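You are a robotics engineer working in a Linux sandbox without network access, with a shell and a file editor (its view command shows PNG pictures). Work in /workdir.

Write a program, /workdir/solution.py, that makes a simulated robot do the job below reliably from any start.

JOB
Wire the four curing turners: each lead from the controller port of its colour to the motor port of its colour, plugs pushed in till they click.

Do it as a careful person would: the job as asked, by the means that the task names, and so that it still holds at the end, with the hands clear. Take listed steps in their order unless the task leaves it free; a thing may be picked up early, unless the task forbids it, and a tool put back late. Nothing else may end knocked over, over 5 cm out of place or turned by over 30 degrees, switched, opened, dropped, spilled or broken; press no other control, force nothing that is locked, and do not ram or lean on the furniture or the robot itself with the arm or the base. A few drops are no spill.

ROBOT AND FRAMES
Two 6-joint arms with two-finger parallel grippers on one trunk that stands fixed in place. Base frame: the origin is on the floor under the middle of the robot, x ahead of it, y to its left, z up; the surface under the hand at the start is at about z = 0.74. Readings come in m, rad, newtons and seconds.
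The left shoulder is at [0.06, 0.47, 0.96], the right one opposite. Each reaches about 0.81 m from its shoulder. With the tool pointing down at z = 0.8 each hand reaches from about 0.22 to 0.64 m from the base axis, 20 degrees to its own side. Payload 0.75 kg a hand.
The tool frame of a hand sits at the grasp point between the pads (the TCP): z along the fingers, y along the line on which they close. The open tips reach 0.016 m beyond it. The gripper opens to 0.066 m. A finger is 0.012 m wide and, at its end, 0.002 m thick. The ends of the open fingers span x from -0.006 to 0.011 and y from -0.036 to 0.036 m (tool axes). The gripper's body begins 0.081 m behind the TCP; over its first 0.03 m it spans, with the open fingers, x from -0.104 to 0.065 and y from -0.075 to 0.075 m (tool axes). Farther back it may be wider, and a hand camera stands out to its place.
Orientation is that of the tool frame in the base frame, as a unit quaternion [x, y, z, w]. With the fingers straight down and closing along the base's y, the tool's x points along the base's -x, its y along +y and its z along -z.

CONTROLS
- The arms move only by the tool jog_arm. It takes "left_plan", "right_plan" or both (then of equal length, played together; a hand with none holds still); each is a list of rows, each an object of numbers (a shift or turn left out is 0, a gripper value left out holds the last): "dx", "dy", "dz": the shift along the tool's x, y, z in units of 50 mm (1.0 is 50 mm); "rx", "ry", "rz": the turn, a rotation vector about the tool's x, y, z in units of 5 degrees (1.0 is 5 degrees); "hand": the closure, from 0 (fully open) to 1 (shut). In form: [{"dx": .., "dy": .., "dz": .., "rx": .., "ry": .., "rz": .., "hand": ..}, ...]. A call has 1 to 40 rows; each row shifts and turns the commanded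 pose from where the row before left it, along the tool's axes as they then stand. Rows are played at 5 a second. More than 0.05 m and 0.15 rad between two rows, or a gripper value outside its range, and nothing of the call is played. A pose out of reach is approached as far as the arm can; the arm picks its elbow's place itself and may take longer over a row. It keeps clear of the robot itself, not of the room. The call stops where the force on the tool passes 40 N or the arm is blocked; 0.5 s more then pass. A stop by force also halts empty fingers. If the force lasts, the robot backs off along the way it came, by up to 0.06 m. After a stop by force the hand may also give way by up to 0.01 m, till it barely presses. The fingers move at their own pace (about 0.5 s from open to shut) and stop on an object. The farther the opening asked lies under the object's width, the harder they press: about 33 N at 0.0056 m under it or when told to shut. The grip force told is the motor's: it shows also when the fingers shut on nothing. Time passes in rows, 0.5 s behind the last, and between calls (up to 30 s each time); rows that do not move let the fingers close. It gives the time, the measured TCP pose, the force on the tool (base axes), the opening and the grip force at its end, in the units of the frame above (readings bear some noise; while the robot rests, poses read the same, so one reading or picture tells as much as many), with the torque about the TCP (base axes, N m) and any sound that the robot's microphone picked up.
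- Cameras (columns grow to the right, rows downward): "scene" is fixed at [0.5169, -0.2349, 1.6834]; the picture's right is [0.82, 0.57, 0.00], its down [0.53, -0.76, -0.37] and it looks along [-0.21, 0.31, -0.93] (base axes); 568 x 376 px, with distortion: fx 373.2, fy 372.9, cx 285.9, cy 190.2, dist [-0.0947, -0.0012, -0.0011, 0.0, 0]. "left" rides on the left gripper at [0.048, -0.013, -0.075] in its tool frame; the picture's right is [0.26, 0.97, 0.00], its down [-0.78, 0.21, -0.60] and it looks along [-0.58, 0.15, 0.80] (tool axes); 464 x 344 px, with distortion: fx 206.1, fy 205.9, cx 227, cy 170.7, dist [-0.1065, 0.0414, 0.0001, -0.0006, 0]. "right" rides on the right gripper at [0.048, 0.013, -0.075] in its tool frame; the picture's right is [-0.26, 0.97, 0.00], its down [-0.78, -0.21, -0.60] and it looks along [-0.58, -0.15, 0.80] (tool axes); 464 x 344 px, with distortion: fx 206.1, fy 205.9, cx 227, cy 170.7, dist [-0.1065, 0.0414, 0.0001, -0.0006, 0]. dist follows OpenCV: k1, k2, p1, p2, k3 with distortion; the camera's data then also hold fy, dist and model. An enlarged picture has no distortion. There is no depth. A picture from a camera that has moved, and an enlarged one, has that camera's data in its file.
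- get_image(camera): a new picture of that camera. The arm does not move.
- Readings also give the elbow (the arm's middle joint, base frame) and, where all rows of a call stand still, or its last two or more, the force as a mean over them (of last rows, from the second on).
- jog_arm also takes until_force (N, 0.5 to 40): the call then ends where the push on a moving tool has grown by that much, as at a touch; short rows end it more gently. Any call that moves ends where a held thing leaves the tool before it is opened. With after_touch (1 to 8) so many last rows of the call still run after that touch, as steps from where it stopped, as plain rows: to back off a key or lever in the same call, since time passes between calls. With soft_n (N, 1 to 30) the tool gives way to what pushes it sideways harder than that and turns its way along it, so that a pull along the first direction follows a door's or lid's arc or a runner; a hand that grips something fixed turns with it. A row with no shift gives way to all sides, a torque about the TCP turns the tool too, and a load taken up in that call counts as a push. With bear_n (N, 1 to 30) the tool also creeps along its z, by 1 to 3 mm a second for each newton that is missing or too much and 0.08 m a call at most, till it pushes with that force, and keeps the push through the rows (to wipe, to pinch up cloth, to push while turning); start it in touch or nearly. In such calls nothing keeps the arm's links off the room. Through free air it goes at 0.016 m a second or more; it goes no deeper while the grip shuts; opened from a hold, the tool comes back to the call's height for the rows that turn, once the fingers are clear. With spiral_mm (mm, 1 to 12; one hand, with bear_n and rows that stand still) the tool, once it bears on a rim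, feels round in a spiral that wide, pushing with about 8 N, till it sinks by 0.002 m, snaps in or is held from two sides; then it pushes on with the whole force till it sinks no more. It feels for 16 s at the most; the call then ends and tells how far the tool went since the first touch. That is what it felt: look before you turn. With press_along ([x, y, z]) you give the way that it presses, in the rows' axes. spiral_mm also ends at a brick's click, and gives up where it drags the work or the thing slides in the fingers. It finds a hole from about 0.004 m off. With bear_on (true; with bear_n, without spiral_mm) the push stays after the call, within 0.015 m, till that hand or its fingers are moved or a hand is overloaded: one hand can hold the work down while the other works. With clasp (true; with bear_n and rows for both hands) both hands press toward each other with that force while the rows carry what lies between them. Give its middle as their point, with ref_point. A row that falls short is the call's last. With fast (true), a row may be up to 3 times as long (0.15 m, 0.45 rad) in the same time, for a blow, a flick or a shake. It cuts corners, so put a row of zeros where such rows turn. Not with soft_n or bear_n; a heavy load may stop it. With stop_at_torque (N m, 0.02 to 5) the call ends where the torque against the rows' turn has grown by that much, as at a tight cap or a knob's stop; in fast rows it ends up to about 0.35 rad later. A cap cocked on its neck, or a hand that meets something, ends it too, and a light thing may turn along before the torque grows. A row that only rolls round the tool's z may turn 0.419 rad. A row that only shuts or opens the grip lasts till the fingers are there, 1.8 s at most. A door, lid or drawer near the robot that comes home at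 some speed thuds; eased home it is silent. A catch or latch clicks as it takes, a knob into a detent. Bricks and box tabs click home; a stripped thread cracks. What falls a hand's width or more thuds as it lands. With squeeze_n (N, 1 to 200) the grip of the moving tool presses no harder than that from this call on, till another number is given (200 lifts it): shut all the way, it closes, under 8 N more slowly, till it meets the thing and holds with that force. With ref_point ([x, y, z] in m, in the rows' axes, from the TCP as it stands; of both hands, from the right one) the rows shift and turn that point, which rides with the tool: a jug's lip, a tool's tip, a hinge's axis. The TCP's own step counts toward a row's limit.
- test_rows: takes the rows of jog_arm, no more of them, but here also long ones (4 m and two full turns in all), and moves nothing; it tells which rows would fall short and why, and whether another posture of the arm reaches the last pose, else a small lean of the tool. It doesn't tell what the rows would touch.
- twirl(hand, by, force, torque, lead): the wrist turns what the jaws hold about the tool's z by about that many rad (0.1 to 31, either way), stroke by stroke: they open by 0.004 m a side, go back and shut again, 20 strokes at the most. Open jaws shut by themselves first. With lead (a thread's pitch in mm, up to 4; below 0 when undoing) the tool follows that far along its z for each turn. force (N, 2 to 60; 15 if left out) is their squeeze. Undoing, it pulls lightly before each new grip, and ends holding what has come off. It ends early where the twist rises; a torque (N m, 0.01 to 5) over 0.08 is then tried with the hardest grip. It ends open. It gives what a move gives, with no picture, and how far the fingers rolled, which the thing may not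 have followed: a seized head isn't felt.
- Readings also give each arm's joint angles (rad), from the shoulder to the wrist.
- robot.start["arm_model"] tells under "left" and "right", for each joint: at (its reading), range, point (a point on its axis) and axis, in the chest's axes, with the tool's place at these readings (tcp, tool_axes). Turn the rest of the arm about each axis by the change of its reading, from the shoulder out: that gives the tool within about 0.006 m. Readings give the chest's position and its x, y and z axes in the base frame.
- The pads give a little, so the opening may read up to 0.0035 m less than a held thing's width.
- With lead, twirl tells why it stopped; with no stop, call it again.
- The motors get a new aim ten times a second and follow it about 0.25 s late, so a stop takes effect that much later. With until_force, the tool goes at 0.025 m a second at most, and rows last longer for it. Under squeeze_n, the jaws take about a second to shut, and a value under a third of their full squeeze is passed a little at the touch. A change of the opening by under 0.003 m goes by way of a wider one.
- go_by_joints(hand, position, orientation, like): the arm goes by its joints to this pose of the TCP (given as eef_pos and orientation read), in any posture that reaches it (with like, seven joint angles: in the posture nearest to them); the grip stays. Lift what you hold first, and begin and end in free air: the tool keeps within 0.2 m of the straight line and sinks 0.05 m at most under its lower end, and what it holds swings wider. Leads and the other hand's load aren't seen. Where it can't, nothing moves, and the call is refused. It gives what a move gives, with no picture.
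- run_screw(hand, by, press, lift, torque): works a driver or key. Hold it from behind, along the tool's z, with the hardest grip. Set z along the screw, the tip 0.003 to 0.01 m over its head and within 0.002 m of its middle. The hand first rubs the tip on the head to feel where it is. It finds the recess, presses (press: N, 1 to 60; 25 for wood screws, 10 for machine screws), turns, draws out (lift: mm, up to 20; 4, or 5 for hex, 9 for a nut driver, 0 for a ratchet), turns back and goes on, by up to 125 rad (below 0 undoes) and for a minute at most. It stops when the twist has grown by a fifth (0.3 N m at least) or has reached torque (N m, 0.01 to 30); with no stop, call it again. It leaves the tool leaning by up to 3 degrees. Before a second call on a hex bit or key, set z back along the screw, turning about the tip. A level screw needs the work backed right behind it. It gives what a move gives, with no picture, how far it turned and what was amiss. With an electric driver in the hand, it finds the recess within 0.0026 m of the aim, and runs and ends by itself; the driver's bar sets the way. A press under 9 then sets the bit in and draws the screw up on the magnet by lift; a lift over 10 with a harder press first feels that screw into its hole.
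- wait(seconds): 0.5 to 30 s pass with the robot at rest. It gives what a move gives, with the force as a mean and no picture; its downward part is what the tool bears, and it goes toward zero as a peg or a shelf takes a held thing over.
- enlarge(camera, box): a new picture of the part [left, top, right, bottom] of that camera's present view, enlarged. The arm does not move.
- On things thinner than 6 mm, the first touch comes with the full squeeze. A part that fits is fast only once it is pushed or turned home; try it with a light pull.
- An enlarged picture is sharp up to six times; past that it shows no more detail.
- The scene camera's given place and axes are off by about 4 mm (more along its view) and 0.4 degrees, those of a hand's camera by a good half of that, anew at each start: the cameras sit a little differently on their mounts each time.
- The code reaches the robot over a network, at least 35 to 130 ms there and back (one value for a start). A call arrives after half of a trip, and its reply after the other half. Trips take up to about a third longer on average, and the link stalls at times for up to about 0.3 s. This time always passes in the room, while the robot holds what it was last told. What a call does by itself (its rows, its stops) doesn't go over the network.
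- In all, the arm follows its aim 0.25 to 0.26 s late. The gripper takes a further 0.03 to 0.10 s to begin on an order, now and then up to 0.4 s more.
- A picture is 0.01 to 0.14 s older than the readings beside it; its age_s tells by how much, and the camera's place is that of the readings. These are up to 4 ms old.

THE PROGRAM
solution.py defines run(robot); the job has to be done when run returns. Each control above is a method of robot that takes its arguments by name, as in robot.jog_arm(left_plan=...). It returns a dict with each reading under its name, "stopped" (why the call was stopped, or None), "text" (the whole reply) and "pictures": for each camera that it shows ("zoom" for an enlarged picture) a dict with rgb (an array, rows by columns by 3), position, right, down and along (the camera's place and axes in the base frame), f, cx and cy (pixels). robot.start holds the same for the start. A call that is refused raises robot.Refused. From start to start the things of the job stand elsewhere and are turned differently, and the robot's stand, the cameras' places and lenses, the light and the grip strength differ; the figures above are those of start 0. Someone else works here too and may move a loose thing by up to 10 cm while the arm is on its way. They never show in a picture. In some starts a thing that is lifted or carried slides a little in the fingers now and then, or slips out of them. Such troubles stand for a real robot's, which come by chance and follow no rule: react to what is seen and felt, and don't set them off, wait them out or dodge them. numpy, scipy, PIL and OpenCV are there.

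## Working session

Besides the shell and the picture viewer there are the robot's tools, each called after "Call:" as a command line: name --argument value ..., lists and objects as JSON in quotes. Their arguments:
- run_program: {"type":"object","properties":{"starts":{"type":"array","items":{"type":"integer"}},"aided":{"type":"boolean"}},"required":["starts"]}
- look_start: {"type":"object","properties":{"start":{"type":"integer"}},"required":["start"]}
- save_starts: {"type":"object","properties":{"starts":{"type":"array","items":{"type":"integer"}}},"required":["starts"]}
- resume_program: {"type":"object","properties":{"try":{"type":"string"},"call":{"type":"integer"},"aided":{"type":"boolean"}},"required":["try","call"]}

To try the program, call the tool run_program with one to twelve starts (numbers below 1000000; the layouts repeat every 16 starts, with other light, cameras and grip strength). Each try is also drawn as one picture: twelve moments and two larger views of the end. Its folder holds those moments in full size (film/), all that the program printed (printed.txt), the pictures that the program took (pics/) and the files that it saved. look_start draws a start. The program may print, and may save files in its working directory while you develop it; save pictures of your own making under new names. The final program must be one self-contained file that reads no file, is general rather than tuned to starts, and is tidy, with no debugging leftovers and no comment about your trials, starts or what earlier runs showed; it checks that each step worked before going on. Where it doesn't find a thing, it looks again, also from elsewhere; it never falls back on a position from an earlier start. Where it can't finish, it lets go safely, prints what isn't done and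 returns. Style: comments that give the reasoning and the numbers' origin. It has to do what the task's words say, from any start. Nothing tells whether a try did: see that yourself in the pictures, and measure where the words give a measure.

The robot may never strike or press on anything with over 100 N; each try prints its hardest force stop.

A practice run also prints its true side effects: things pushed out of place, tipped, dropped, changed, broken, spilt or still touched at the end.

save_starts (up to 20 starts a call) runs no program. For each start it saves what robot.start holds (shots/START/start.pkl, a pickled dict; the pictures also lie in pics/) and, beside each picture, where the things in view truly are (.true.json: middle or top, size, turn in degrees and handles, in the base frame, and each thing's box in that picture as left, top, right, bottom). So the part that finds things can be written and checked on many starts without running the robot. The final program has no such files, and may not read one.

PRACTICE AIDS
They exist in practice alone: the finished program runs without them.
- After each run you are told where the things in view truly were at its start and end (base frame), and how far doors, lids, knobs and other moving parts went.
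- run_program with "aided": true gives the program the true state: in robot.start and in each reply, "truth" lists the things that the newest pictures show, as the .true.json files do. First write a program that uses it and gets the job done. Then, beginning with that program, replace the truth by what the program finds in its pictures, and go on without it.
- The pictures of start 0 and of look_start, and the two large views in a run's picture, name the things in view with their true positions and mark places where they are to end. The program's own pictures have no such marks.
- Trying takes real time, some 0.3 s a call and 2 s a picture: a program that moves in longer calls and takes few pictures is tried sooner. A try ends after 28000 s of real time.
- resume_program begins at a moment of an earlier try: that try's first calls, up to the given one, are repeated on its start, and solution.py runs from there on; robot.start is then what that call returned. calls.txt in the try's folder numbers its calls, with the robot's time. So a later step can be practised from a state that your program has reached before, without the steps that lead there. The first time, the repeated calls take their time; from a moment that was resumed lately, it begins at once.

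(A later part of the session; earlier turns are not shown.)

```bash
cd /workdir && cat p1_base.py p2_vision.py
```

```text
from collections import namedtuple
from itertools import product

import cv2
import numpy as np
from scipy.optimize import least_squares, nnls
from scipy.spatial.transform import Rotation

MM = 0.001
DEG = np.pi / 180
COLOURS = ('red', 'yellow', 'green', 'blue')
SIDE = {'left': 1, 'right': -1}
TABLE_Z = 0.74

# A port's frame: origin in the middle of the hole, x into the face, z up.
PORT_Z = 0.78
HOLE_RADIUS = 3.25 * MM
LABEL_SIZE = np.array([31.85, 11.9]) * MM
LABEL_RISE = 24 * MM

# A plug's frame: origin in the middle of its body, x toward the barrel.
BODY = np.array([29.4, 14.45, 14.45]) * MM
BODY_ROUNDING = 2.6 * MM
BOOT_LENGTH, BOOT_RADII = 10.1 * MM, (4.45 * MM, 2.9 * MM)
BARREL_LENGTH = 10 * MM
TIP = BODY[0] / 2 + BARREL_LENGTH
LYING_Z = TABLE_Z + BODY[2] / 2


# ---------------------------------------------------------------- geometry

def unit(vector):
    return vector / np.linalg.norm(vector)


def frame(position=(0, 0, 0), rotation=None):
    """A pose as a 4 x 4 matrix."""
    pose = np.eye(4)
    pose[:3, 3] = position
    if rotation is not None:
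        pose[:3, :3] = rotation
    return pose


def nudge(step):
    """The pose of a shift and a rotation vector, six numbers in all."""
    return frame(step[:3], cv2.Rodrigues(np.array(step[3:], float))[0])


def turn_of(pose):
    return Rotation.from_matrix(pose[:3, :3]).as_rotvec()


def between(a, b):
    """Pose b as seen from pose a, as a shift and a rotation vector."""
    relative = np.linalg.inv(a) @ b
    return np.r_[relative[:3, 3], turn_of(relative)]


def distance(a, b):
    return np.linalg.norm(a[:3, 3] - b[:3, 3])


def level(position, heading):
    """An upright frame whose x points along this heading."""
    return nudge(np.r_[position, 0, 0, heading])


def heading_of(pose):
    return np.arctan2(pose[1, 0], pose[0, 0])


def wrap(angle):
    return (angle + np.pi) % (2 * np.pi) - np.pi


def carry(pose, points):
    return np.asarray(points) @ pose[:3, :3].T + pose[:3, 3]


def tool_pose(position, heading, lean, roll=0.0):
    """The hand from above, its fingers leaning toward the heading and its camera behind them."""
    turn = Rotation.from_euler('ZXY', [heading, roll, -lean]).as_matrix()
    return frame(position, turn @ np.diag([-1.0, 1.0, -1.0]))


# ---------------------------------------------------------------- pictures

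# Hue and its tolerance (degrees) and the least saturation, once the table is balanced to white.
# Yellow and brass lie only 13 degrees apart, so their bands are narrow.
PAINT = {'red': (1, 14, 0.40), 'yellow': (52, 8, 0.42), 'green': (131, 28, 0.33),
         'blue': (214, 16, 0.36), 'brass': (35, 9, 0.33)}


def white_gain(rgb):
    """Channel gains that make the brightest pale surface, the table, neutral."""
    rgb = rgb.reshape(-1, 3).astype(np.float32)
    value = rgb.max(1)
    pale = (value - rgb.min(1) < 0.3 * value) & (value < 250)
    white = np.median(rgb[pale & (value >= np.percentile(value[pale], 85))], axis=0)
    return white.mean() / white


def camera_pose(picture):
    axes = np.column_stack([picture['right'], picture['down'], picture['along']])
    return frame(picture['position'], Rotation.from_matrix(axes).as_matrix())


class View:
    """A white-balanced pinhole picture with its camera's pose."""

    def __init__(self, picture, gain):
        rgb = np.ascontiguousarray(picture['rgb'])
        self.f, self.centre = picture['f'], np.array([picture['cx'], picture['cy']])
        self.matrix = np.array([[self.f, 0, self.centre[0]], [0, self.f, self.centre[1]], [0, 0, 1]])
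        if 'dist' in picture:
            rgb = cv2.undistort(rgb, self.matrix, np.array(picture['dist'], float))
        self.rgb = rgb.astype(np.float32) * np.float32(gain)
        self.size = np.array(rgb.shape[1::-1])
        self.pose = camera_pose(picture)
        self.hsv = cv2.cvtColor(cv2.GaussianBlur(self.rgb, (0, 0), 0.6), cv2.COLOR_RGB2HSV)
        self.fields = {}

    def paint(self, colour, pale=False):
        """How much each pixel has this colour, from 0 to 1, in light and shadow alike."""
        if (colour, pale) not in self.fields:
            hue, tolerance, least = PAINT[colour]
            least *= 0.58 if pale else 1
            off = np.abs((self.hsv[..., 0] - hue + 180) % 360 - 180)
            # The floor under the brightness keeps the grain of the black fingers from counting.
            saturation = self.hsv[..., 1] * self.hsv[..., 2] / (self.hsv[..., 2] + 6)
            self.fields[colour, pale] = np.float32(np.clip(0.5 + 1.2 * (tolerance - off) / tolerance, 0, 1)
                                                   * np.clip(0.5 + 1.4 * (saturation - least) / least, 0, 1))
        return self.fields[colour, pale]

    def other_paint(self, colour):
        return np.max([self.paint(other) for other in COLOURS if other != colour], axis=0)

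    def label_paint(self, colour, width):
        """The same with a label's lettering, up to this many pixels wide, filled in."""
        if colour == 'yellow':
            # Green blurs into brass by way of yellow; such fringes are thin.
            field = cv2.morphologyEx(self.paint(colour), cv2.MORPH_OPEN, np.ones((3, 3)))
        else:
            # White lettering makes a blurred label paler.
            field = self.paint(colour, pale=True)
        return cv2.morphologyEx(field, cv2.MORPH_CLOSE, cv2.getStructuringElement(cv2.MORPH_ELLIPSE, (width, width)))

    def local(self, points):
        return (np.asarray(points) - self.pose[:3, 3]) @ self.pose[:3, :3]

    def project(self, points):
        local = self.local(points)
        return self.centre + self.f * local[..., :2] / np.maximum(local[..., 2:], 0.01)

    def scale(self, point):
        """Pixels per metre at this point."""
        return self.f / max(self.local(point)[2], 0.01)

    def on_plane(self, pixels, height):
        """Where the rays through these pixels meet a level plane."""
        flat = (np.asarray(pixels, float) - self.centre) / self.f
        rays = np.concatenate([flat, np.ones_like(flat[..., :1])], -1) @ self.pose[:3, :3].T
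        return self.pose[:3, 3] + rays * (height - self.pose[2, 3]) / np.minimum(rays[..., 2:], -1e-3)

    def shows(self, pixels, margin=0):
        return np.all((pixels >= margin) & (pixels <= self.size - 1 - margin), axis=-1)


def sample(image, pixels):
    """The image's values at an array of pixel places, rows by columns by 2."""
    return cv2.remap(image, np.float32(pixels), None, cv2.INTER_LINEAR, borderMode=cv2.BORDER_REPLICATE)


def find_edges(view, field, pixels, normals, reach, gap=2.5):
    """How far along its normal each outline point is from the place where the field falls.

    The field tells which edge is meant. The place is then taken halfway between the plain
    colours on both sides, since a hue or saturation step lies off the true edge in a blurred picture.
    Returns the distances in pixels and a weight for each.
    """
    step = 0.5
    lag = int(round(gap / step))
    span = int(np.ceil(reach / step)) + 2 * lag
    along = np.arange(-span, span + 1) * step
    tangents = normals[:, ::-1] * [1, -1]
    grid = pixels[:, None] + along[None, :, None] * normals[:, None]
    grids = [grid + shift * tangents[:, None] for shift in (-1, 0, 1)]
    amount = np.mean([sample(field, g) for g in grids], axis=0)
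    rgb = np.mean([sample(view.rgb, g) for g in grids], axis=0)
    inner = slice(2 * lag, -2 * lag)
    fall = (np.roll(amount, lag, 1) - np.roll(amount, -lag, 1))[:, inner]
    change = np.linalg.norm(np.roll(rgb, 2, 1) - np.roll(rgb, -2, 1), axis=2)[:, inner]
    score = np.maximum(fall, 0) * np.sqrt(change) * (1 - 0.4 * (along[inner] / (reach + step)) ** 2)
    best = score.argmax(1)
    rows = np.arange(len(pixels))
    window = rgb[rows[:, None], (best + 2 * lag)[:, None] + np.arange(-lag, lag + 1)]
    contrast = window[:, 0] - window[:, -1]
    strength = np.linalg.norm(contrast, axis=1)
    share = np.einsum('nkc,nc->nk', window - window[:, -1:], contrast) / (strength[:, None] ** 2 + 1e-6)
    offset = along[best + 2 * lag] + step * (np.clip(share, 0, 1).sum(1) - 0.5 - lag)
    weight = np.clip((fall[rows, best] - 0.08) / 0.25, 0, 1) * np.clip((strength - 4) / 12, 0, 1)
    return offset, weight * view.shows(pixels + offset[:, None] * normals, gap)


def best_shift(field, pixels, normals, reach, band):
    """The shift of a whole outline that best has the field inside it and not outside, and its score."""
    pad = int(np.ceil(reach + band)) + 2
    soft = cv2.GaussianBlur(field, (0, 0), max(0.5 * band, 0.5))
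    soft = cv2.copyMakeBorder(soft, pad, pad, pad, pad, cv2.BORDER_REPLICATE)
    reach = int(reach)
    total = np.zeros((2 * reach + 1,) * 2, np.float32)
    seen = np.all((pixels >= 0) & (pixels < field.shape[::-1]), axis=1)
    for pixel, normal in zip(pixels[seen], normals[seen]):
        inside, outside = (soft[v:v + 2 * reach + 1, u:u + 2 * reach + 1] for u, v in
                           np.rint([pixel - band * normal, pixel + band * normal]).astype(int) + pad - reach)
        total += np.maximum(inside - outside, -0.2)
    v, u = np.unravel_index(total.argmax(), total.shape)
    return np.array([u - reach, v - reach], float), total[v, u] / max(seen.sum(), 1)


def shifted(view, pose, shift):
    """The pose moved across the line of sight by so many pixels."""
    return frame(view.pose[:3, :2] @ shift / view.scale(pose[:3, 3])) @ pose


def fit_pose(view, measure, pose, prior, spread, reaches):
    """Fit a pose to edges, near a prior with this spread (shift and turn in the thing's axes).

    measure(pose, reach) gives outline points in the thing's frame, their normals in the picture,
    the pixels where their edges were found, and weights. Returns the pose and the share of the
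    outline that lies on an edge.
    """
    spread = np.asarray(spread, float)
    for reach in reaches:
        points, normals, found, weight = measure(pose, reach)
        if np.count_nonzero(weight) < 8:
            return pose, 0.0
        slack = max(0.5, 0.25 * reach)

        def misfit(candidate):
            return np.sum((view.project(carry(candidate, points)) - found) * normals, axis=1)

        for _ in range(4):
            error = misfit(pose)
            slope = np.column_stack([(misfit(pose @ nudge(1e-5 * axis)) - error) / 1e-5 for axis in np.eye(6)])
            # Neighbouring points err alike, so the whole outline counts as 30 points at the most.
            trust = weight / (1 + (error / slack) ** 2) ** 2 / slack ** 2 * min(1, 30 / len(points))
            stiffness = slope.T @ (slope * trust[:, None]) + np.diag(spread ** -2)
            pull = slope.T @ (trust * error) + between(prior, pose) / spread ** 2
            pose = pose @ nudge(-np.linalg.solve(stiffness, pull))
    return pose, float(np.mean((weight > 0.2) & (np.abs(misfit(pose)) < 1.2)))


def outward(view, pose, points, directions):
    """Unit normals in the picture for outline points of a port's face, given their outward directions."""
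    base = view.project(carry(pose, points))
    tangents = view.project(carry(pose, points + 1e-4 * np.cross([1, 0, 0], directions))) - base
    normals = tangents[:, ::-1] * [1, -1] / np.linalg.norm(tangents, axis=1, keepdims=True)
    away = view.project(carry(pose, points + 1e-4 * directions)) - base
    return base, normals * np.sign(np.sum(normals * away, axis=1))[:, None]


# ---------------------------------------------------------------- ports

def label_outline():
    """Points along the label's four edges in the port's frame, with their outward directions."""
    points, directions = [], []
    for axis, count in ((0, 8), (1, 14)):
        for sign in (-1, 1):
            edge = np.zeros((count, 2))
            edge[:, axis], edge[:, 1 - axis] = sign, np.linspace(-0.85, 0.85, count)
            points.append(edge * LABEL_SIZE / 2 + [0, LABEL_RISE])
            directions.append(np.tile(sign * np.eye(2)[axis], (count, 1)))
    return (np.insert(np.vstack(part), 0, 0, axis=1) for part in (points, directions))


LABEL_POINTS, LABEL_DIRECTIONS = label_outline()
LABEL_CORNERS = np.array([[0, y * LABEL_SIZE[0] / 2, LABEL_RISE + z * LABEL_SIZE[1] / 2]
                          for y, z in ((1, 1), (-1, 1), (-1, -1), (1, -1))])
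PORT_MARKS = np.vstack([LABEL_CORNERS, np.zeros(3)])
RIM = np.array([[0, np.cos(a), np.sin(a)] for a in np.linspace(0, 2 * np.pi, 16, endpoint=False)])


def find_hole(view, pose, reach):
    """The shift in pixels from the expected hole to a round patch unlike its surround, and its contrast.

    The hole is shiny and mirrors whatever faces it, so any colour counts that differs from the
    face in the same way all round.
    """
    steps = np.arange(-np.ceil(reach), np.ceil(reach) + 0.1, 0.5 if reach < 6 else 1.0)
    shifts = np.stack(np.meshgrid(steps, steps), -1).reshape(-1, 2)
    log = np.log(cv2.GaussianBlur(view.rgb, (0, 0), 0.7) + 12)
    inside, outside = (sample(log, view.project(carry(pose, RIM * HOLE_RADIUS * size)) + shifts[:, None])
                       for size in (0.68, 1.35))
    step = inside - outside
    usual = step.mean(1)
    agree = np.einsum('nkc,nc->nk', step, usual) / (np.linalg.norm(usual, axis=1, keepdims=True) + 1e-6)
    score = np.sort(agree, axis=1)[:, 2:8].mean(1) / np.sqrt(3)
    return shifts[score.argmax()], float(score.max())


def hole_edges(view, pose, shift):
    """The rim's points, normals, found pixels and weights for a hole lying this far from its pose."""
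    points = RIM * HOLE_RADIUS
    pixels, normals = outward(view, pose, points, RIM)
    pixels = pixels + shift
    radius = HOLE_RADIUS * view.scale(pose[:3, 3])
    middle = view.project(pose[:3, 3]) + shift
    core = sample(view.rgb, (middle + 0.6 * (pixels - middle))[None])[0].mean(0)
    face = np.median(sample(view.rgb, (middle + 1.5 * (pixels - middle))[None])[0], axis=0)
    field = np.clip((view.rgb - face) @ (core - face) / (np.sum((core - face) ** 2) + 1), 0, 1)
    offset, weight = find_edges(view, np.float32(field), pixels, normals, max(1, 0.2 * radius),
                                np.clip(0.4 * radius, 1, 2.5))
    return points, normals, pixels + offset[:, None] * normals, weight


def fit_port(view, colour, guess, spread, search=0.0, with_hole=True):
    """Fit a port's label and hole, looked for within 'search' metres of the guess.

    Returns the pose, the share of the label's outline found and the hole's contrast (0 if unseen).
    """
    scale = view.scale(guess[:3, 3])
    field = view.label_paint(colour, 2 * int(1.3 * MM * scale) + 3)
    gap = np.clip(1.2 * MM * scale, 1.0, 2.5)
    pose = guess
    if search:
        shift, _ = best_shift(field, *outward(view, pose, LABEL_POINTS, LABEL_DIRECTIONS),
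                              search * scale, max(1.0, 1.2 * MM * scale))
        pose = shifted(view, pose, shift)

    def label(pose, reach):
        pixels, normals = outward(view, pose, LABEL_POINTS, LABEL_DIRECTIONS)
        offset, weight = find_edges(view, field, pixels, normals, reach, gap)
        return LABEL_POINTS, normals, pixels + offset[:, None] * normals, weight

    reaches = [max(1.5, size * MM * scale) for size in (2.5, 1.5, 0.8, 0.4)]
    pose, share = fit_pose(view, label, pose, guess, spread, reaches)
    if not with_hole or not view.shows(view.project(pose[:3, 3]), HOLE_RADIUS * scale):
        return pose, share, 0.0
    shift, contrast = find_hole(view, pose, max(3.0, 2.5 * MM * scale))
    if contrast < 0.05:
        return pose, share, 0.0
    hole = hole_edges(view, pose, shift)

    def both(pose, reach):
        return [np.concatenate(pair) for pair in zip(label(pose, reach), hole)]

    pose, _ = fit_pose(view, both, pose, guess, spread, [max(reaches[0], 4 * np.linalg.norm(shift)), 3, 1.5])
    return pose, share, contrast


def blobs(mask, least):
    contours, _ = cv2.findContours(mask.astype(np.uint8), cv2.RETR_EXTERNAL, cv2.CHAIN_APPROX_NONE)
    return [c[:, 0].astype(float) for c in contours if cv2.contourArea(c) >= least]


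def under_label(view, outline):
    """Where the hole would lie if this outline in the picture were a label's."""
    return view.on_plane(outline.mean(0), PORT_Z + LABEL_RISE) - [0, 0, LABEL_RISE]


def label_guess(view, contour):
    """The upright port whose label would have this outline, or None if it is no such rectangle."""
    hull = cv2.convexHull(np.float32(contour))
    quad = cv2.approxPolyN(hull, 4).reshape(-1, 2) if len(hull) > 4 else hull.reshape(-1, 2)
    if len(quad) != 4 or cv2.contourArea(np.float32(contour)) < 0.6 * cv2.contourArea(quad):
        return None
    start = under_label(view, quad)
    expected = view.project(carry(level(start, 0), LABEL_CORNERS))
    orders = [np.roll(q, k, axis=0) for q in (quad, quad[::-1]) for k in range(4)]
    quad = min(orders, key=lambda q: np.sum((q - expected) ** 2))

    def misfit(x):
        corners = view.project(carry(level(x[:3], x[3]), LABEL_CORNERS))
        return np.r_[(corners - quad).ravel(), (x[2] - PORT_Z) / 0.02, x[3] / (15 * DEG)]

    result = least_squares(misfit, np.r_[start, 0], x_scale=[0.01, 0.01, 0.01, 0.2], max_nfev=20)
    if np.abs(result.fun[:8]).max() > 1.5 + 0.12 * np.linalg.norm(quad[0] - quad[1]):
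        return None
    return level(result.x[:3], result.x[3])


def find_ports(view):
    """All ports in plain sight, as (name, pose); a name is (colour, 'motor' or 'controller')."""
    ports = {}
    for colour in COLOURS:
        for contour in blobs(view.label_paint(colour, 7) > 0.45, 200):
            rough = level(under_label(view, contour), 0)
            if not view.shows(contour, 2).all() or distance(rough, view.pose) > 0.6:
                continue
            guess = label_guess(view, contour)
            # A lead mirrored in the brass can run into a label and spoil its outline.
            guess, search = (rough, 0.015) if guess is None else (guess, 0)
            pose, share, contrast = fit_port(view, colour, guess, [0.03] * 3 + [5 * DEG, 5 * DEG, 12 * DEG], search)
            # A label lying on top of a box, or a plug, fits no upright face with a hole at port height.
            if share < 0.7 or contrast < 0.08 or abs(pose[2, 3] - PORT_Z) > 0.05 or pose[2, 2] < np.cos(14 * DEG):
                continue
            around = sample(view.hsv, view.project(carry(pose, RIM * 3 * HOLE_RADIUS))[None])[0]
            brass = np.mean(around[:, 1] * around[:, 2] > 0.3 * (around[:, 2] + 15))
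            if 0.25 < brass < 0.7:
                continue
            name = (colour, 'motor' if brass > 0.5 else 'controller')
            if name not in ports or share > ports[name][1]:
                ports[name] = (pose, share)
    return {name: pose for name, (pose, _) in ports.items()}


# ---------------------------------------------------------------- plugs

def plug_parts():
    """Points on the plug's rounded body and on its boot; each part is convex."""
    angles = np.linspace(0, np.pi / 2, 5)
    corner = np.unique(np.round([[np.cos(a) * np.cos(e), np.sin(a) * np.cos(e), np.sin(e)]
                                 for a in angles for e in angles], 9), axis=0)
    corner = BODY / 2 + BODY_ROUNDING * (corner - 1)
    body = np.vstack([corner * [i, j, k] for i in (-1, 1) for j in (-1, 1) for k in (-1, 1)])
    boot = np.vstack([RIM * radius - [BODY[0] / 2 + back, 0, 0]
                      for radius, back in zip(BOOT_RADII, (0, BOOT_LENGTH))])
    return body, boot


PLUG_PARTS = plug_parts()


def tipped(pose, pitch=0.0, roll=0.0):
    """A plug's pose with its nose tipped down, then rolled about the barrel."""
    return pose @ nudge([0, 0, 0, 0, pitch, 0]) @ nudge([0, 0, 0, roll, 0, 0])


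def plug_outline(view, pose):
    """Points on the outline of a plug's coloured parts, in its frame, and their normals in the picture."""
    hulls = []
    for part in PLUG_PARTS:
        pixels = np.float32(view.project(carry(pose, part)))
        order = cv2.convexHull(pixels, returnPoints=False)[:, 0]
        hulls.append((part[order], pixels[order]))
    all_points, all_normals = [], []
    for (points, pixels), (_, other), count in zip(hulls, hulls[::-1], (72, 28)):
        sides = np.roll(pixels, -1, 0) - pixels
        lengths = np.linalg.norm(sides, axis=1) + 1e-9
        ends = np.cumsum(lengths)
        places = (np.arange(count) + 0.5) * ends[-1] / count
        side = np.searchsorted(ends, places)
        share = (1 - (ends[side] - places) / lengths[side])[:, None]
        keep = np.array([cv2.pointPolygonTest(other, tuple(map(float, pixel)), True) < -0.3 * MM * view.scale(
            pose[:3, 3]) for pixel in pixels[side] + share * sides[side]])
        points = points[side] * (1 - share) + np.roll(points, -1, 0)[side] * share
        # The boot's far end runs into the cable and shows no edge.
        keep &= points[:, 0] > -BODY[0] / 2 - BOOT_LENGTH + 0.5 * MM
        all_points.append(points[keep])
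        all_normals.append((sides[side, ::-1] * [1, -1] / lengths[side, None])[keep])
    return np.vstack(all_points), np.vstack(all_normals)


def match_plug(view, colour, guesses, search):
    """These poses, each shifted by up to 'search' metres to where its outline suits best; the best come first."""
    matches = []
    for guess in guesses:
        scale = view.scale(guess[:3, 3])
        points, normals = plug_outline(view, guess)
        shift, score = best_shift(view.paint(colour), view.project(carry(guess, points)), normals,
                                  search * scale, max(1.0, 1.5 * MM * scale))
        matches.append((score, shifted(view, guess, shift)))
    return [pose for _, pose in sorted(matches, key=lambda match: -match[0])]


def fit_plug(view, colour, pose, prior, spread, hidden=None):
    """Fit a plug's outline but for the points that 'hidden' tells; returns the pose and the share found."""
    scale = view.scale(pose[:3, 3])
    others = view.other_paint(colour)

    def measure(pose, reach):
        points, normals = plug_outline(view, pose)
        pixels = view.project(carry(pose, points))
        # Another lead may lie over it, but not over most of it.
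        keep = sample(others, (pixels - MM * scale * normals)[None])[0] < 0.5
        keep |= keep.mean() < 0.6
        if hidden:
            keep &= ~hidden(carry(pose, points))
        points, normals, pixels = points[keep], normals[keep], pixels[keep]
        offset, weight = find_edges(view, view.paint(colour), pixels, normals, reach,
                                    np.clip(0.8 * MM * scale, 1, 2.5))
        return points, normals, pixels + offset[:, None] * normals, weight

    reaches = [max(1.5, size * MM * scale) for size in (3, 2, 1.2, 0.7, 0.5)]
    return fit_pose(view, measure, pose, prior, spread, reaches)
```

```bash
cd /workdir && cat p3_motion.py p4_table.py
```

```text
# ---------------------------------------------------------------- arms

SHOULDER = np.array([0.06, 0.47, 0.96])
WRIST_BEHIND_TCP = 0.2
LIMB = 0.303
OPEN_WIDTH = 0.066


def plan_rows(start, goals, stride):
    """Rows that lead in straight lines from one pose through the others."""
    rows = []
    for goal in goals:
        way = between(start, goal)
        count = int(max(1, np.ceil(np.linalg.norm(way[:3]) / stride), np.ceil(np.linalg.norm(way[3:]) / 0.13)))
        for i in range(count):
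            shift = Rotation.from_rotvec(way[3:] * i / count).inv().apply(way[:3] / count)
            values = np.r_[shift / 0.05, way[3:] / count / (5 * DEG)]
            rows.append(dict(zip(('dx', 'dy', 'dz', 'rx', 'ry', 'rz'), map(float, values))))
        start = goal
    return rows


def joint_twists(side, tool):
    """How the tool shifts and turns with each of the six joints, the elbow being up."""
    shoulder, tcp, fingers = SHOULDER * [1, side, 1], tool[:3, 3], tool[:3, 2]
    wrist = tcp - WRIST_BEHIND_TCP * fingers
    line = wrist - shoulder
    pitch = unit(np.cross([0, 0, 1], line))
    elbow = shoulder + line / 2 + np.sqrt(max(LIMB ** 2 - line @ line / 4, 0)) * unit(np.cross(line, pitch))
    forearm = unit(wrist - elbow)
    axes = np.array([[0, 0, 1], pitch, pitch, forearm, unit(np.cross(fingers, forearm)), fingers])
    return np.vstack([np.cross(axes, tcp - np.array([shoulder, shoulder, elbow, wrist, wrist, wrist])).T, axes.T])


def twisted(pose, twist):
    """The pose shifted and turned about its own origin, in the base's axes."""
    return frame(pose[:3, 3] + twist[:3], nudge(twist)[:3, :3] @ pose[:3, :3])


class Arm:
    """One arm with its camera. Poses are as believed: the readings with the joints' zero errors taken out."""

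    def __init__(self, robot, name):
        self.robot, self.name, self.side = robot, name, SIDE[name]
        self.zeros = np.zeros(6)
        self.pad_offset = 0.0
        self.clicks = self.pops = 0
        self.note(robot.start)
        picture = robot.start['pictures'][name]
        self.mount = self.given_mount = np.linalg.inv(self.read) @ camera_pose(picture)
        self.gain = white_gain(picture['rgb'])
        self.lens = picture

    def note(self, reply):
        self.read = frame(reply[self.name + '_eef_pos'],
                          Rotation.from_quat(reply[self.name + '_orientation']).as_matrix())
        self.force = np.array(reply[self.name + '_force'])
        self.width = reply[self.name + '_grip_width']
        return self.listen(reply)

    def listen(self, reply):
        """A plug snaps as it goes home and pops as it is pulled out."""
        heard = ' '.join(line for line in reply['text'].splitlines() if line.startswith('heard'))
        self.clicks += heard.count('snap')
        self.pops += heard.count('pop')
        return reply

    @property
    def pose(self):
        return twisted(self.read, joint_twists(self.side, self.read) @ self.zeros)

    def reading(self, pose):
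        """What the arm reads when its tool is at this pose."""
        read = pose
        for _ in range(3):
            read = twisted(pose, -joint_twists(self.side, read) @ self.zeros)
        return read

    def wrist(self, tool):
        """Where the wrist would lie from the shoulder for this pose of the tool."""
        return tool[:3, 3] - WRIST_BEHIND_TCP * tool[:3, 2] - SHOULDER * [1, self.side, 1]

    def stretch(self, tool):
        return np.linalg.norm(self.wrist(tool))

    def twist(self, tool):
        """The hand's heading from the line to the shoulder; the wrist rolls 175 degrees either way."""
        wrist = self.wrist(tool)
        return wrap(np.arctan2(-tool[1, 0], -tool[0, 0]) - np.arctan2(wrist[1], wrist[0]))

    def rows(self, goals, stride):
        way = [self.pose]
        for goal in goals:
            turn = self.twist(way[-1]) - self.twist(goal)
            if abs(turn) > 120 * DEG:
                # The shortest turn might lead through the end of the wrist's range.
                way.append(level((way[-1] + goal)[:3, 3] / 2, turn / 2) @ frame(rotation=goal[:3, :3]))
            way.append(goal)
        return plan_rows(self.read, [self.reading(goal) for goal in way[1:]], stride)

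    def jog(self, rows, **options):
        for first in range(0, len(rows), 40):
            reply = self.note(self.robot.jog_arm(**{self.name + '_plan': rows[first:first + 40]}, **options))
            if reply['stopped']:
                break
        return reply

    def move(self, *goals, width=None, stride=0.03, rest=1, **options):
        """Go through these poses; a last row at rest lets the arm catch up before a picture."""
        rows = self.rows(goals, stride) + [{'dx': 0.0} for _ in range(rest)]
        if width is not None:
            rows[0]['hand'] = 1 - width / OPEN_WIDTH
        return self.jog(rows, **options)

    def creep(self, goal, way, point=(0, 0, 0), rest=0):
        """A short step along a way that puts a point of the tool on its line to the goal.

        A joint that has to turn round sticks for up to 1.5 degrees, so the step is made only of turns
        that go on in the joints' own directions; the tool's angle and its progress give way instead.
        """
        pose = self.pose
        here = carry(pose, point)
        twists = joint_twists(self.side, self.read)
        twists *= np.sign(np.linalg.solve(twists, [*way, 0, 0, 0]))
        weigh = np.eye(3) - 0.7 * np.outer(way, way)
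        shifts = twists[:3] + np.cross(twists[3:].T, here - pose[:3, 3]).T
        miss = np.r_[weigh @ (carry(goal, point) - here), 0.03 * turn_of(goal @ np.linalg.inv(pose))]
        turns, _ = nnls(np.vstack([weigh @ shifts, 0.03 * twists[3:]]), miss)
        self.move(twisted(pose, twists @ turns), rest=rest)

    def grip(self, width):
        return self.jog([{'hand': 1 - width / OPEN_WIDTH}])

    def shifted(self, shift):
        return frame(shift) @ self.pose

    def look(self, box):
        """An enlarged view of a box in the picture of the hand's camera."""
        reply = self.listen(self.robot.enlarge(camera=self.name, box=[int(v) for v in box]))
        view = View(reply['pictures']['zoom'], self.gain)
        self.read = view.pose @ np.linalg.inv(self.given_mount)
        view.pose = self.pose @ self.mount
        return view

    def look_at(self, points, margin):
        """An enlarged view of these points with a margin in metres."""
        local = carry(np.linalg.inv(self.pose @ self.mount), np.atleast_2d(points))
        return self.look(box_around(self.lens, local, margin))


def box_around(lens, local, margin):
    """The box in a camera's picture around points given in its frame."""
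    depth = np.maximum(local[:, 2:], 0.03)
    flat = local[:, :2] / depth
    square = np.minimum(np.sum(flat ** 2, axis=1, keepdims=True), 2)
    flat = flat * (1 + lens['dist'][0] * square + lens['dist'][1] * square ** 2)
    pixels = [lens['cx'], lens['cy']] + lens['f'] * flat
    size = np.array(lens['rgb'].shape[1::-1])
    low = np.clip((pixels - lens['f'] * margin / depth).min(0), 0, size - 40)
    high = np.clip((pixels + lens['f'] * margin / depth).max(0), low + 40, size)
    return np.r_[low, high]


def move_both(arms, goals):
    plans = {name: arms[name].rows([goal], 0.04) for name, goal in goals.items()}
    length = min(40, max(map(len, plans.values())) + 2)
    robot = next(iter(arms.values())).robot
    plans = {name + '_plan': (rows + [{'dx': 0.0}] * length)[:length] for name, rows in plans.items()}
    reply = robot.jog_arm(**{key: [dict(rows[0], hand=0.0)] + rows[1:] for key, rows in plans.items()})
    for arm in arms.values():
        arm.note(reply)


# ---------------------------------------------------------------- survey

Sighting = namedtuple('Sighting', 'arm read name rays')


def calibrate(arms, sightings):
    """Solve for the ports' poses, the joints' zero errors and the cameras' seats together.

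    A sighting holds the rays, in the camera's axes, to a label's corners and its hole. The ports stand
    upright at one height and nearly in one row, which shows how each camera truly leans.
    """
    names = sorted({s.name for s in sightings})
    hands = list(arms.values())
    twists = [joint_twists(s.arm.side, s.read) for s in sightings]

    def unpack(x):
        row, own, errors = np.split(x, [2, 2 + 3 * len(names)])
        own = own.reshape(-1, 3)
        line = level([row[0], 0, PORT_Z], row[1])
        return {name: line @ level([p[0], p[1], 0], p[2]) for name, p in zip(names, own)}, own, errors.reshape(2, 12)

    def misses(x):
        """By how many millimetres each ray passes its mark."""
        poses, _, errors = unpack(x)
        mounts = [arm.given_mount @ nudge(error[6:]) for arm, error in zip(hands, errors)]
        for s, twist in zip(sightings, twists):
            hand = hands.index(s.arm)
            camera = twisted(s.read, twist @ errors[hand, :6]) @ mounts[hand]
            local = (carry(poses[s.name], PORT_MARKS) - camera[:3, 3]) @ camera[:3, :3]
            yield (local[:, :2] - s.rays * local[:, 2:]).ravel() / MM

    def misfit(x, trust):
        _, own, errors = unpack(x)
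        # The readings are said to be some millimetres off at the fingertips, so the joints' errors partly cancel there.
        tips = [(twist @ errors[hands.index(s.arm), :6])[:3] / (8 * MM) for s, twist in zip(sightings, twists)]
        return np.concatenate([t * miss for t, miss in zip(trust, misses(x))] + [
            own[:, 0] / (1 * MM), own[:, 2] / (0.5 * DEG), np.ravel(tips) * np.sqrt(2 / len(tips)),
            (errors / np.repeat([1.2 * DEG, 3.5 * DEG, 2.5 * MM, 0.25 * DEG], 3)).ravel()])

    def rough(s):
        camera = s.read @ s.arm.given_mount
        ray = camera[:3, :3] @ [*s.rays[4], 1]
        return camera[:3, 3] + ray * (PORT_Z - camera[2, 3]) / ray[2]

    places = [np.median([rough(s) for s in sightings if s.name == name], axis=0) for name in names]
    x = np.r_[np.median(places, axis=0)[0], 0, np.ravel([[0, place[1], 0] for place in places]), np.zeros(24)]
    trust = np.full(len(sightings), 0.2)
    # Tighten step by step, and let sightings that disagree with the rest count less and less.
    for slack in (6, 2, 1, 0.6, 0.6):
        x = least_squares(misfit, x, args=(trust,), x_scale='jac', max_nfev=5).x
        off = np.array([np.sqrt(np.mean(miss ** 2)) for miss in misses(x)])
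        trust = 1 / slack / (1 + (off / slack) ** 2)
    poses, _, errors = unpack(x)
    for arm, error in zip(hands, errors):
        arm.zeros, arm.mount = error[:6], arm.given_mount @ nudge(error[6:])
    return {s.name: poses[s.name] for s, miss in zip(sightings, off) if miss < 1.5}


def facing_down(arm, position, lean, roll=0.0):
    """A pose for looking; the camera sits rolled by 15 degrees, and turning against that levels its picture."""
    return tool_pose(position, 0, lean, roll) @ nudge([0, 0, 0, 0, 0, 15 * DEG * arm.side])


def parking(arm):
    return facing_down(arm, [0.29, 0.2 * arm.side, 1.10], 15 * DEG)


def survey_ports(arms):
    """Find the eight ports and calibrate the arms on them."""
    sightings, ports = [], {}
    # Each round looks from other places: (x, how far to the arm's own side, z, lean).
    rounds = [[(0.37, 0.02, 0.92, 45), (0.39, 0.22, 0.94, 35)],
              [(0.40, 0.10, 0.88, 45), (0.40, 0.30, 0.88, 45)],
              [(0.33, -0.04, 0.93, 50), (0.35, 0.15, 0.95, 38)]]
    for stops in rounds:
        for arm in arms.values():
            for x, y, z, lean in stops:
                arm.move(facing_down(arm, [x, y * arm.side, z], lean * DEG), stride=0.04, rest=2)
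                for left in (20, 147, 274):
                    view = arm.look([left, 5, left + 170, 132])
                    for name, pose in find_ports(view).items():
                        rays = (view.project(carry(pose, PORT_MARKS)) - view.centre) / view.f
                        sightings.append(Sighting(arm, arm.read, name, rays))
            arm.move(parking(arm), stride=0.04, rest=0)
        if all(len({s.name for s in sightings if s.arm is arm}) >= 3 for arm in arms.values()):
            ports = calibrate(arms, sightings)
            if len(ports) == 2 * len(COLOURS):
                break
    return ports


# ---------------------------------------------------------------- the rig and the table

# The chart's cells are 1 mm; it spans the table before the ports and to the right of the rig.
CHART_CORNER, CHART_CELLS = np.array([0.17, -0.85]), (530, 1350)
CABLE_RADIUS = 2.25 * MM
CABLE_LENGTH = 0.32
REAR = BODY[0] / 2 + BOOT_LENGTH
# 'share' is how much of its outline was seen; 0 stands for a plug supposed where its cable goes out of sight.
Plug = namedtuple('Plug', 'colour pose share')


class Rig:
    """The row of ports and which of them hold a plug. Its frame has x into the faces and y to the left."""

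    def __init__(self, ports):
        self.ports, self.filled = ports, set()
        self.row = level(np.mean([port[:3, 3] for port in ports.values()], axis=0),
                         np.mean([heading_of(port) for port in ports.values()]))
        # A motor's foot reaches 45 mm beyond its port.
        self.right_end = min(map(self.across, ports.values())) - 0.045

    def local(self, points):
        return (points - self.row[:3, 3]) @ self.row[:3, :3]

    def across(self, pose):
        return self.local(pose[:3, 3])[1]

    def spot(self, depth, across, heading=0.0):
        """A plug's pose on the table, this far before the faces and to the left of the rig's middle."""
        return self.row @ level([-depth, across, LYING_Z - self.row[2, 3]], heading)

    def clearance(self, points):
        """How far these points lie before the rig or to its right."""
        local = self.local(points)
        return np.maximum(-local[..., 0], self.right_end - local[..., 1])

    def seat(self, name):
        """A plug's pose when it is home in this port."""
        return self.ports[name] @ frame([-BODY[0] / 2, 0, 0])

    def seats(self, colour):
        return [self.seat(name) for name in self.filled if name[0] == colour]

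    def free_ports(self, colour):
        """From right to left."""
        names = [name for name in self.ports if name[0] == colour and name not in self.filled]
        return sorted(names, key=lambda name: self.across(self.ports[name]))


def cells(points):
    """Chart places, as (column, row), of points in the base frame."""
    return ((np.asarray(points)[..., :2] - CHART_CORNER) / MM)[..., ::-1]


def patch(pose, xs, ys):
    """A level grid of points in this frame, 1 mm apart, over these ranges of its x and y."""
    x, y = np.meshgrid(np.arange(*xs, MM), np.arange(*ys, MM), indexing='ij')
    return carry(pose, np.stack([x, y, 0 * x], -1))


def stamp(image, project, pose, value, margin):
    """Fill a plug's shape in an image, with a margin in pixels."""
    for part in PLUG_PARTS:
        hull = np.int32(np.rint(cv2.convexHull(np.float32(project(carry(pose, part))))))
        cv2.fillConvexPoly(image, hull, value)
        cv2.polylines(image, [hull], True, value, int(2 * margin) + 1)


def flat(pose, height=None):
    """The pose with its tilt taken out."""
    return level([*pose[:2, 3], pose[2, 3] if height is None else height], heading_of(pose))


def lying_plug(view, colour, place):
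    """The plug that best explains a thick patch of colour at this place on the table."""
    guesses = match_plug(view, colour, [level(place, h) for h in np.arange(-180, 180, 15) * DEG], 12 * MM)
    # Only the boot tells its front from its back, so the best guess that points the other way is tried too.
    ways = [guesses[0], next(guess for guess in guesses if guess[:3, 0] @ guesses[0][:3, 0] < -0.9)]
    best = Plug(colour, guesses[0], 0.0)
    # It lies flat, or else across a cable, or on an edge because its own cable is twisted.
    for roll, guess in product([None, 0, 30 * DEG, -30 * DEG], ways):
        if best.share > 0.88 or (roll is not None and best.share < 0.25):
            break
        prior = frame(view.on_plane(view.project(guess[:3, 3]), LYING_Z + 4 * MM * (roll is not None)), guess[:3, :3])
        if roll is None:
            # The arm's height is known to some millimetres only.
            pose, share = fit_plug(view, colour, prior, prior, [0.01, 0.01, 0.003, 3 * DEG, 4 * DEG, 15 * DEG])
        else:
            prior = tipped(prior, roll=roll)
            pose, share = fit_plug(view, colour, prior, prior, [0.01, 0.01, 0.006, 15 * DEG, 12 * DEG, 15 * DEG])
            share -= 0.08
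        if share > best.share:
            best = Plug(colour, pose, share)
    return best


class Chart:
    """The table from above: the loose plugs, and where cables and other thick things lie."""

    def __init__(self, views, rig):
        self.rig, self.plugs = rig, []
        self.cables, self.lumps = ({colour: np.zeros(CHART_CELLS, np.float32) for colour in COLOURS} for _ in range(2))
        for view in views:
            self.add(view)
        for plug in self.plugs:
            # What another view shows of a known plug, some millimetres off, is not a second thing.
            stamp(self.lumps[plug.colour], cells, plug.pose, 0, 12)
        self.solid = np.max(list(self.lumps.values()), axis=0)
        for plug in self.plugs:
            stamp(self.solid, cells, plug.pose, 1, 0)
        self.any_cable = np.max(list(self.cables.values()), axis=0)

    def add(self, view):
        corners = cells(view.on_plane(view.size * np.array([[0, 0], [0, 1], [1, 0], [1, 1]]), TABLE_Z))
        low = np.clip(corners.min(0)[::-1], 0, np.array(CHART_CELLS) - 20).astype(int)
        high = np.clip(corners.max(0)[::-1], low + 20, CHART_CELLS).astype(int)
        window = np.s_[low[0]:high[0], low[1]:high[1]]
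        grid = patch(frame([*CHART_CORNER, LYING_Z]), *np.column_stack([low, high - 0.5]) * MM)
        pixels, cable_pixels = (view.project(grid - [0, 0, sink]) for sink in (0, BODY[2] / 2 - CABLE_RADIUS))
        seen = view.shows(pixels) & (self.rig.clearance(grid) > 2 * MM)
        for colour in COLOURS:
            rest = view.paint(colour).copy()
            for seat in self.rig.seats(colour):
                if view.shows(view.project(seat[:3, 3]), -60):
                    stamp(rest, view.project, seat, 0, 5 * MM * view.scale(seat[:3, 3]))
            mask = np.uint8((sample(rest, pixels) > 0.5) & seen)
            # A cable that lies over a plug is counted as part of it.
            covered = sample(view.other_paint(colour), pixels) > 0.1
            mask |= cv2.morphologyEx(mask, cv2.MORPH_CLOSE, np.ones((9, 9))) & covered
            thickness = cv2.distanceTransform(mask, cv2.DIST_L2, 5)
            # A body is 14.5 mm thick; two cables side by side make 9 mm.
            for _ in range(6 if self.rig.free_ports(colour) else 0):
                cell = np.unravel_index(thickness.argmax(), thickness.shape)
                if thickness[cell] < 4.5:
                    break
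                cv2.circle(thickness, (int(cell[1]), int(cell[0])), 12, 0, -1)
                plug = lying_plug(view, colour, grid[cell])
                if plug.share > 0.55 and self.rig.clearance(plug.pose[:3, 3]) > 4 * MM:
                    self.keep(plug)
                    stamp(rest, view.project, plug.pose, 0, 1.5 * MM * view.scale(plug.pose[:3, 3]))
                    stamp(thickness, lambda points: cells(points) - low[::-1], plug.pose, 0, 2)
            lumps = cv2.morphologyEx(sample(rest, pixels) * seen, cv2.MORPH_OPEN, np.ones((10, 10)))
            for layer, found in ((self.cables[colour], sample(rest, cable_pixels) * seen), (self.lumps[colour], lumps)):
                layer[window] = np.maximum(layer[window], found)

    def keep(self, plug):
        """Two views of one plug disagree by less than its length; the clearer one counts."""
        twins = [p for p in self.plugs if p.colour == plug.colour and distance(p.pose, plug.pose) < 15 * MM]
        if all(plug.share > twin.share for twin in twins):
            self.plugs = [p for p in self.plugs if not any(p is twin for twin in twins)] + [plug]

    def loose(self, colour):
        """A lead's plugs, one for each of its free ports at the most, from right to left."""
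        wanted = len(self.rig.free_ports(colour))
        plugs = sorted((p for p in self.plugs if p.colour == colour), key=lambda p: -p.share)[:wanted]
        if len(plugs) < wanted:
            plugs += self.hidden_end(colour, self.rig.seats(colour) + [p.pose for p in plugs])
        return sorted(plugs, key=lambda p: self.rig.across(p.pose))

    def hidden_end(self, colour, known):
        """A list with the plug supposed at the cable's far end from the known plug, or an empty one."""
        # Widened, the cable runs on under those that cross it.
        track = cv2.dilate(np.uint8(self.cables[colour] > 0.3), np.ones((9, 9)))[::3, ::3]
        if not track.any():
            return []
        start = cells(carry(known[0], [-REAR, 0, 0])) / 3 if known else np.median(np.argwhere(track), axis=0)[::-1]
        reached = cv2.circle(np.zeros_like(track), tuple(map(int, start)), 15, 1, -1) & track
        fronts = []
        while (front := cv2.dilate(reached, np.ones((3, 3))) & track & ~reached).any():
            fronts.append(CHART_CORNER + np.argwhere(front) * 3 * MM)
            reached |= front
        if len(fronts) < 10:
            return []
        end = fronts[-1][0]
        last, earlier = (f[np.linalg.norm(f - end, axis=1) < 0.04].mean(0) for f in (fronts[-2], fronts[-8]))
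        pose = level([*last, LYING_Z], np.arctan2(*(last - earlier)[::-1])) @ frame([REAR, 0, 0])
        return [Plug(colour, pose, 0.0)]

    @staticmethod
    def area(layer, pose, xs, ys):
        """Square millimetres covered in two strips, at these distances on either side of a frame's x axis."""
        return sum(float(sample(layer, cells(patch(pose, xs, (low + MM / 2, high)))).sum())
                   for low, high in (ys, (-ys[1], -ys[0])))

    def clutter(self, colour):
        """What a plug of this lead should not be laid on."""
        layers = [layer * (0.3 if other == colour else 1) for other, layer in self.cables.items()]
        return np.max(layers + [3 * self.solid], axis=0)

    def follow(self, plug, length):
        """Frames along a plug's cable, 4 mm apart, each heading toward the plug."""
        pose, frames, lost = flat(plug.pose) @ frame([-REAR, 0, 0]), [], 0
        turns = np.array([0, 8, -8, 16, -16, 26, -26]) * DEG
        for _ in range(int(length / (4 * MM))):
            options = [pose @ level([0, 0, 0], turn) for turn in turns]
            cover = [self.area(self.cables[plug.colour], o, (-13 * MM, -3 * MM), (0, 2 * MM)) / 40 - 0.3 * abs(t)
                     for o, t in zip(options, turns)]
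            # Another cable may hide it for some steps.
            lost = lost + 1 if max(cover) < 0.3 else 0
            if lost > 6:
                break
            pose = options[int(np.argmax(cover))] @ frame([-4 * MM, 0, 0])
            frames.append((pose, not lost))
        return [(4 * MM * (i + 1), pose) for i, (pose, seen) in enumerate(frames) if seen]
```

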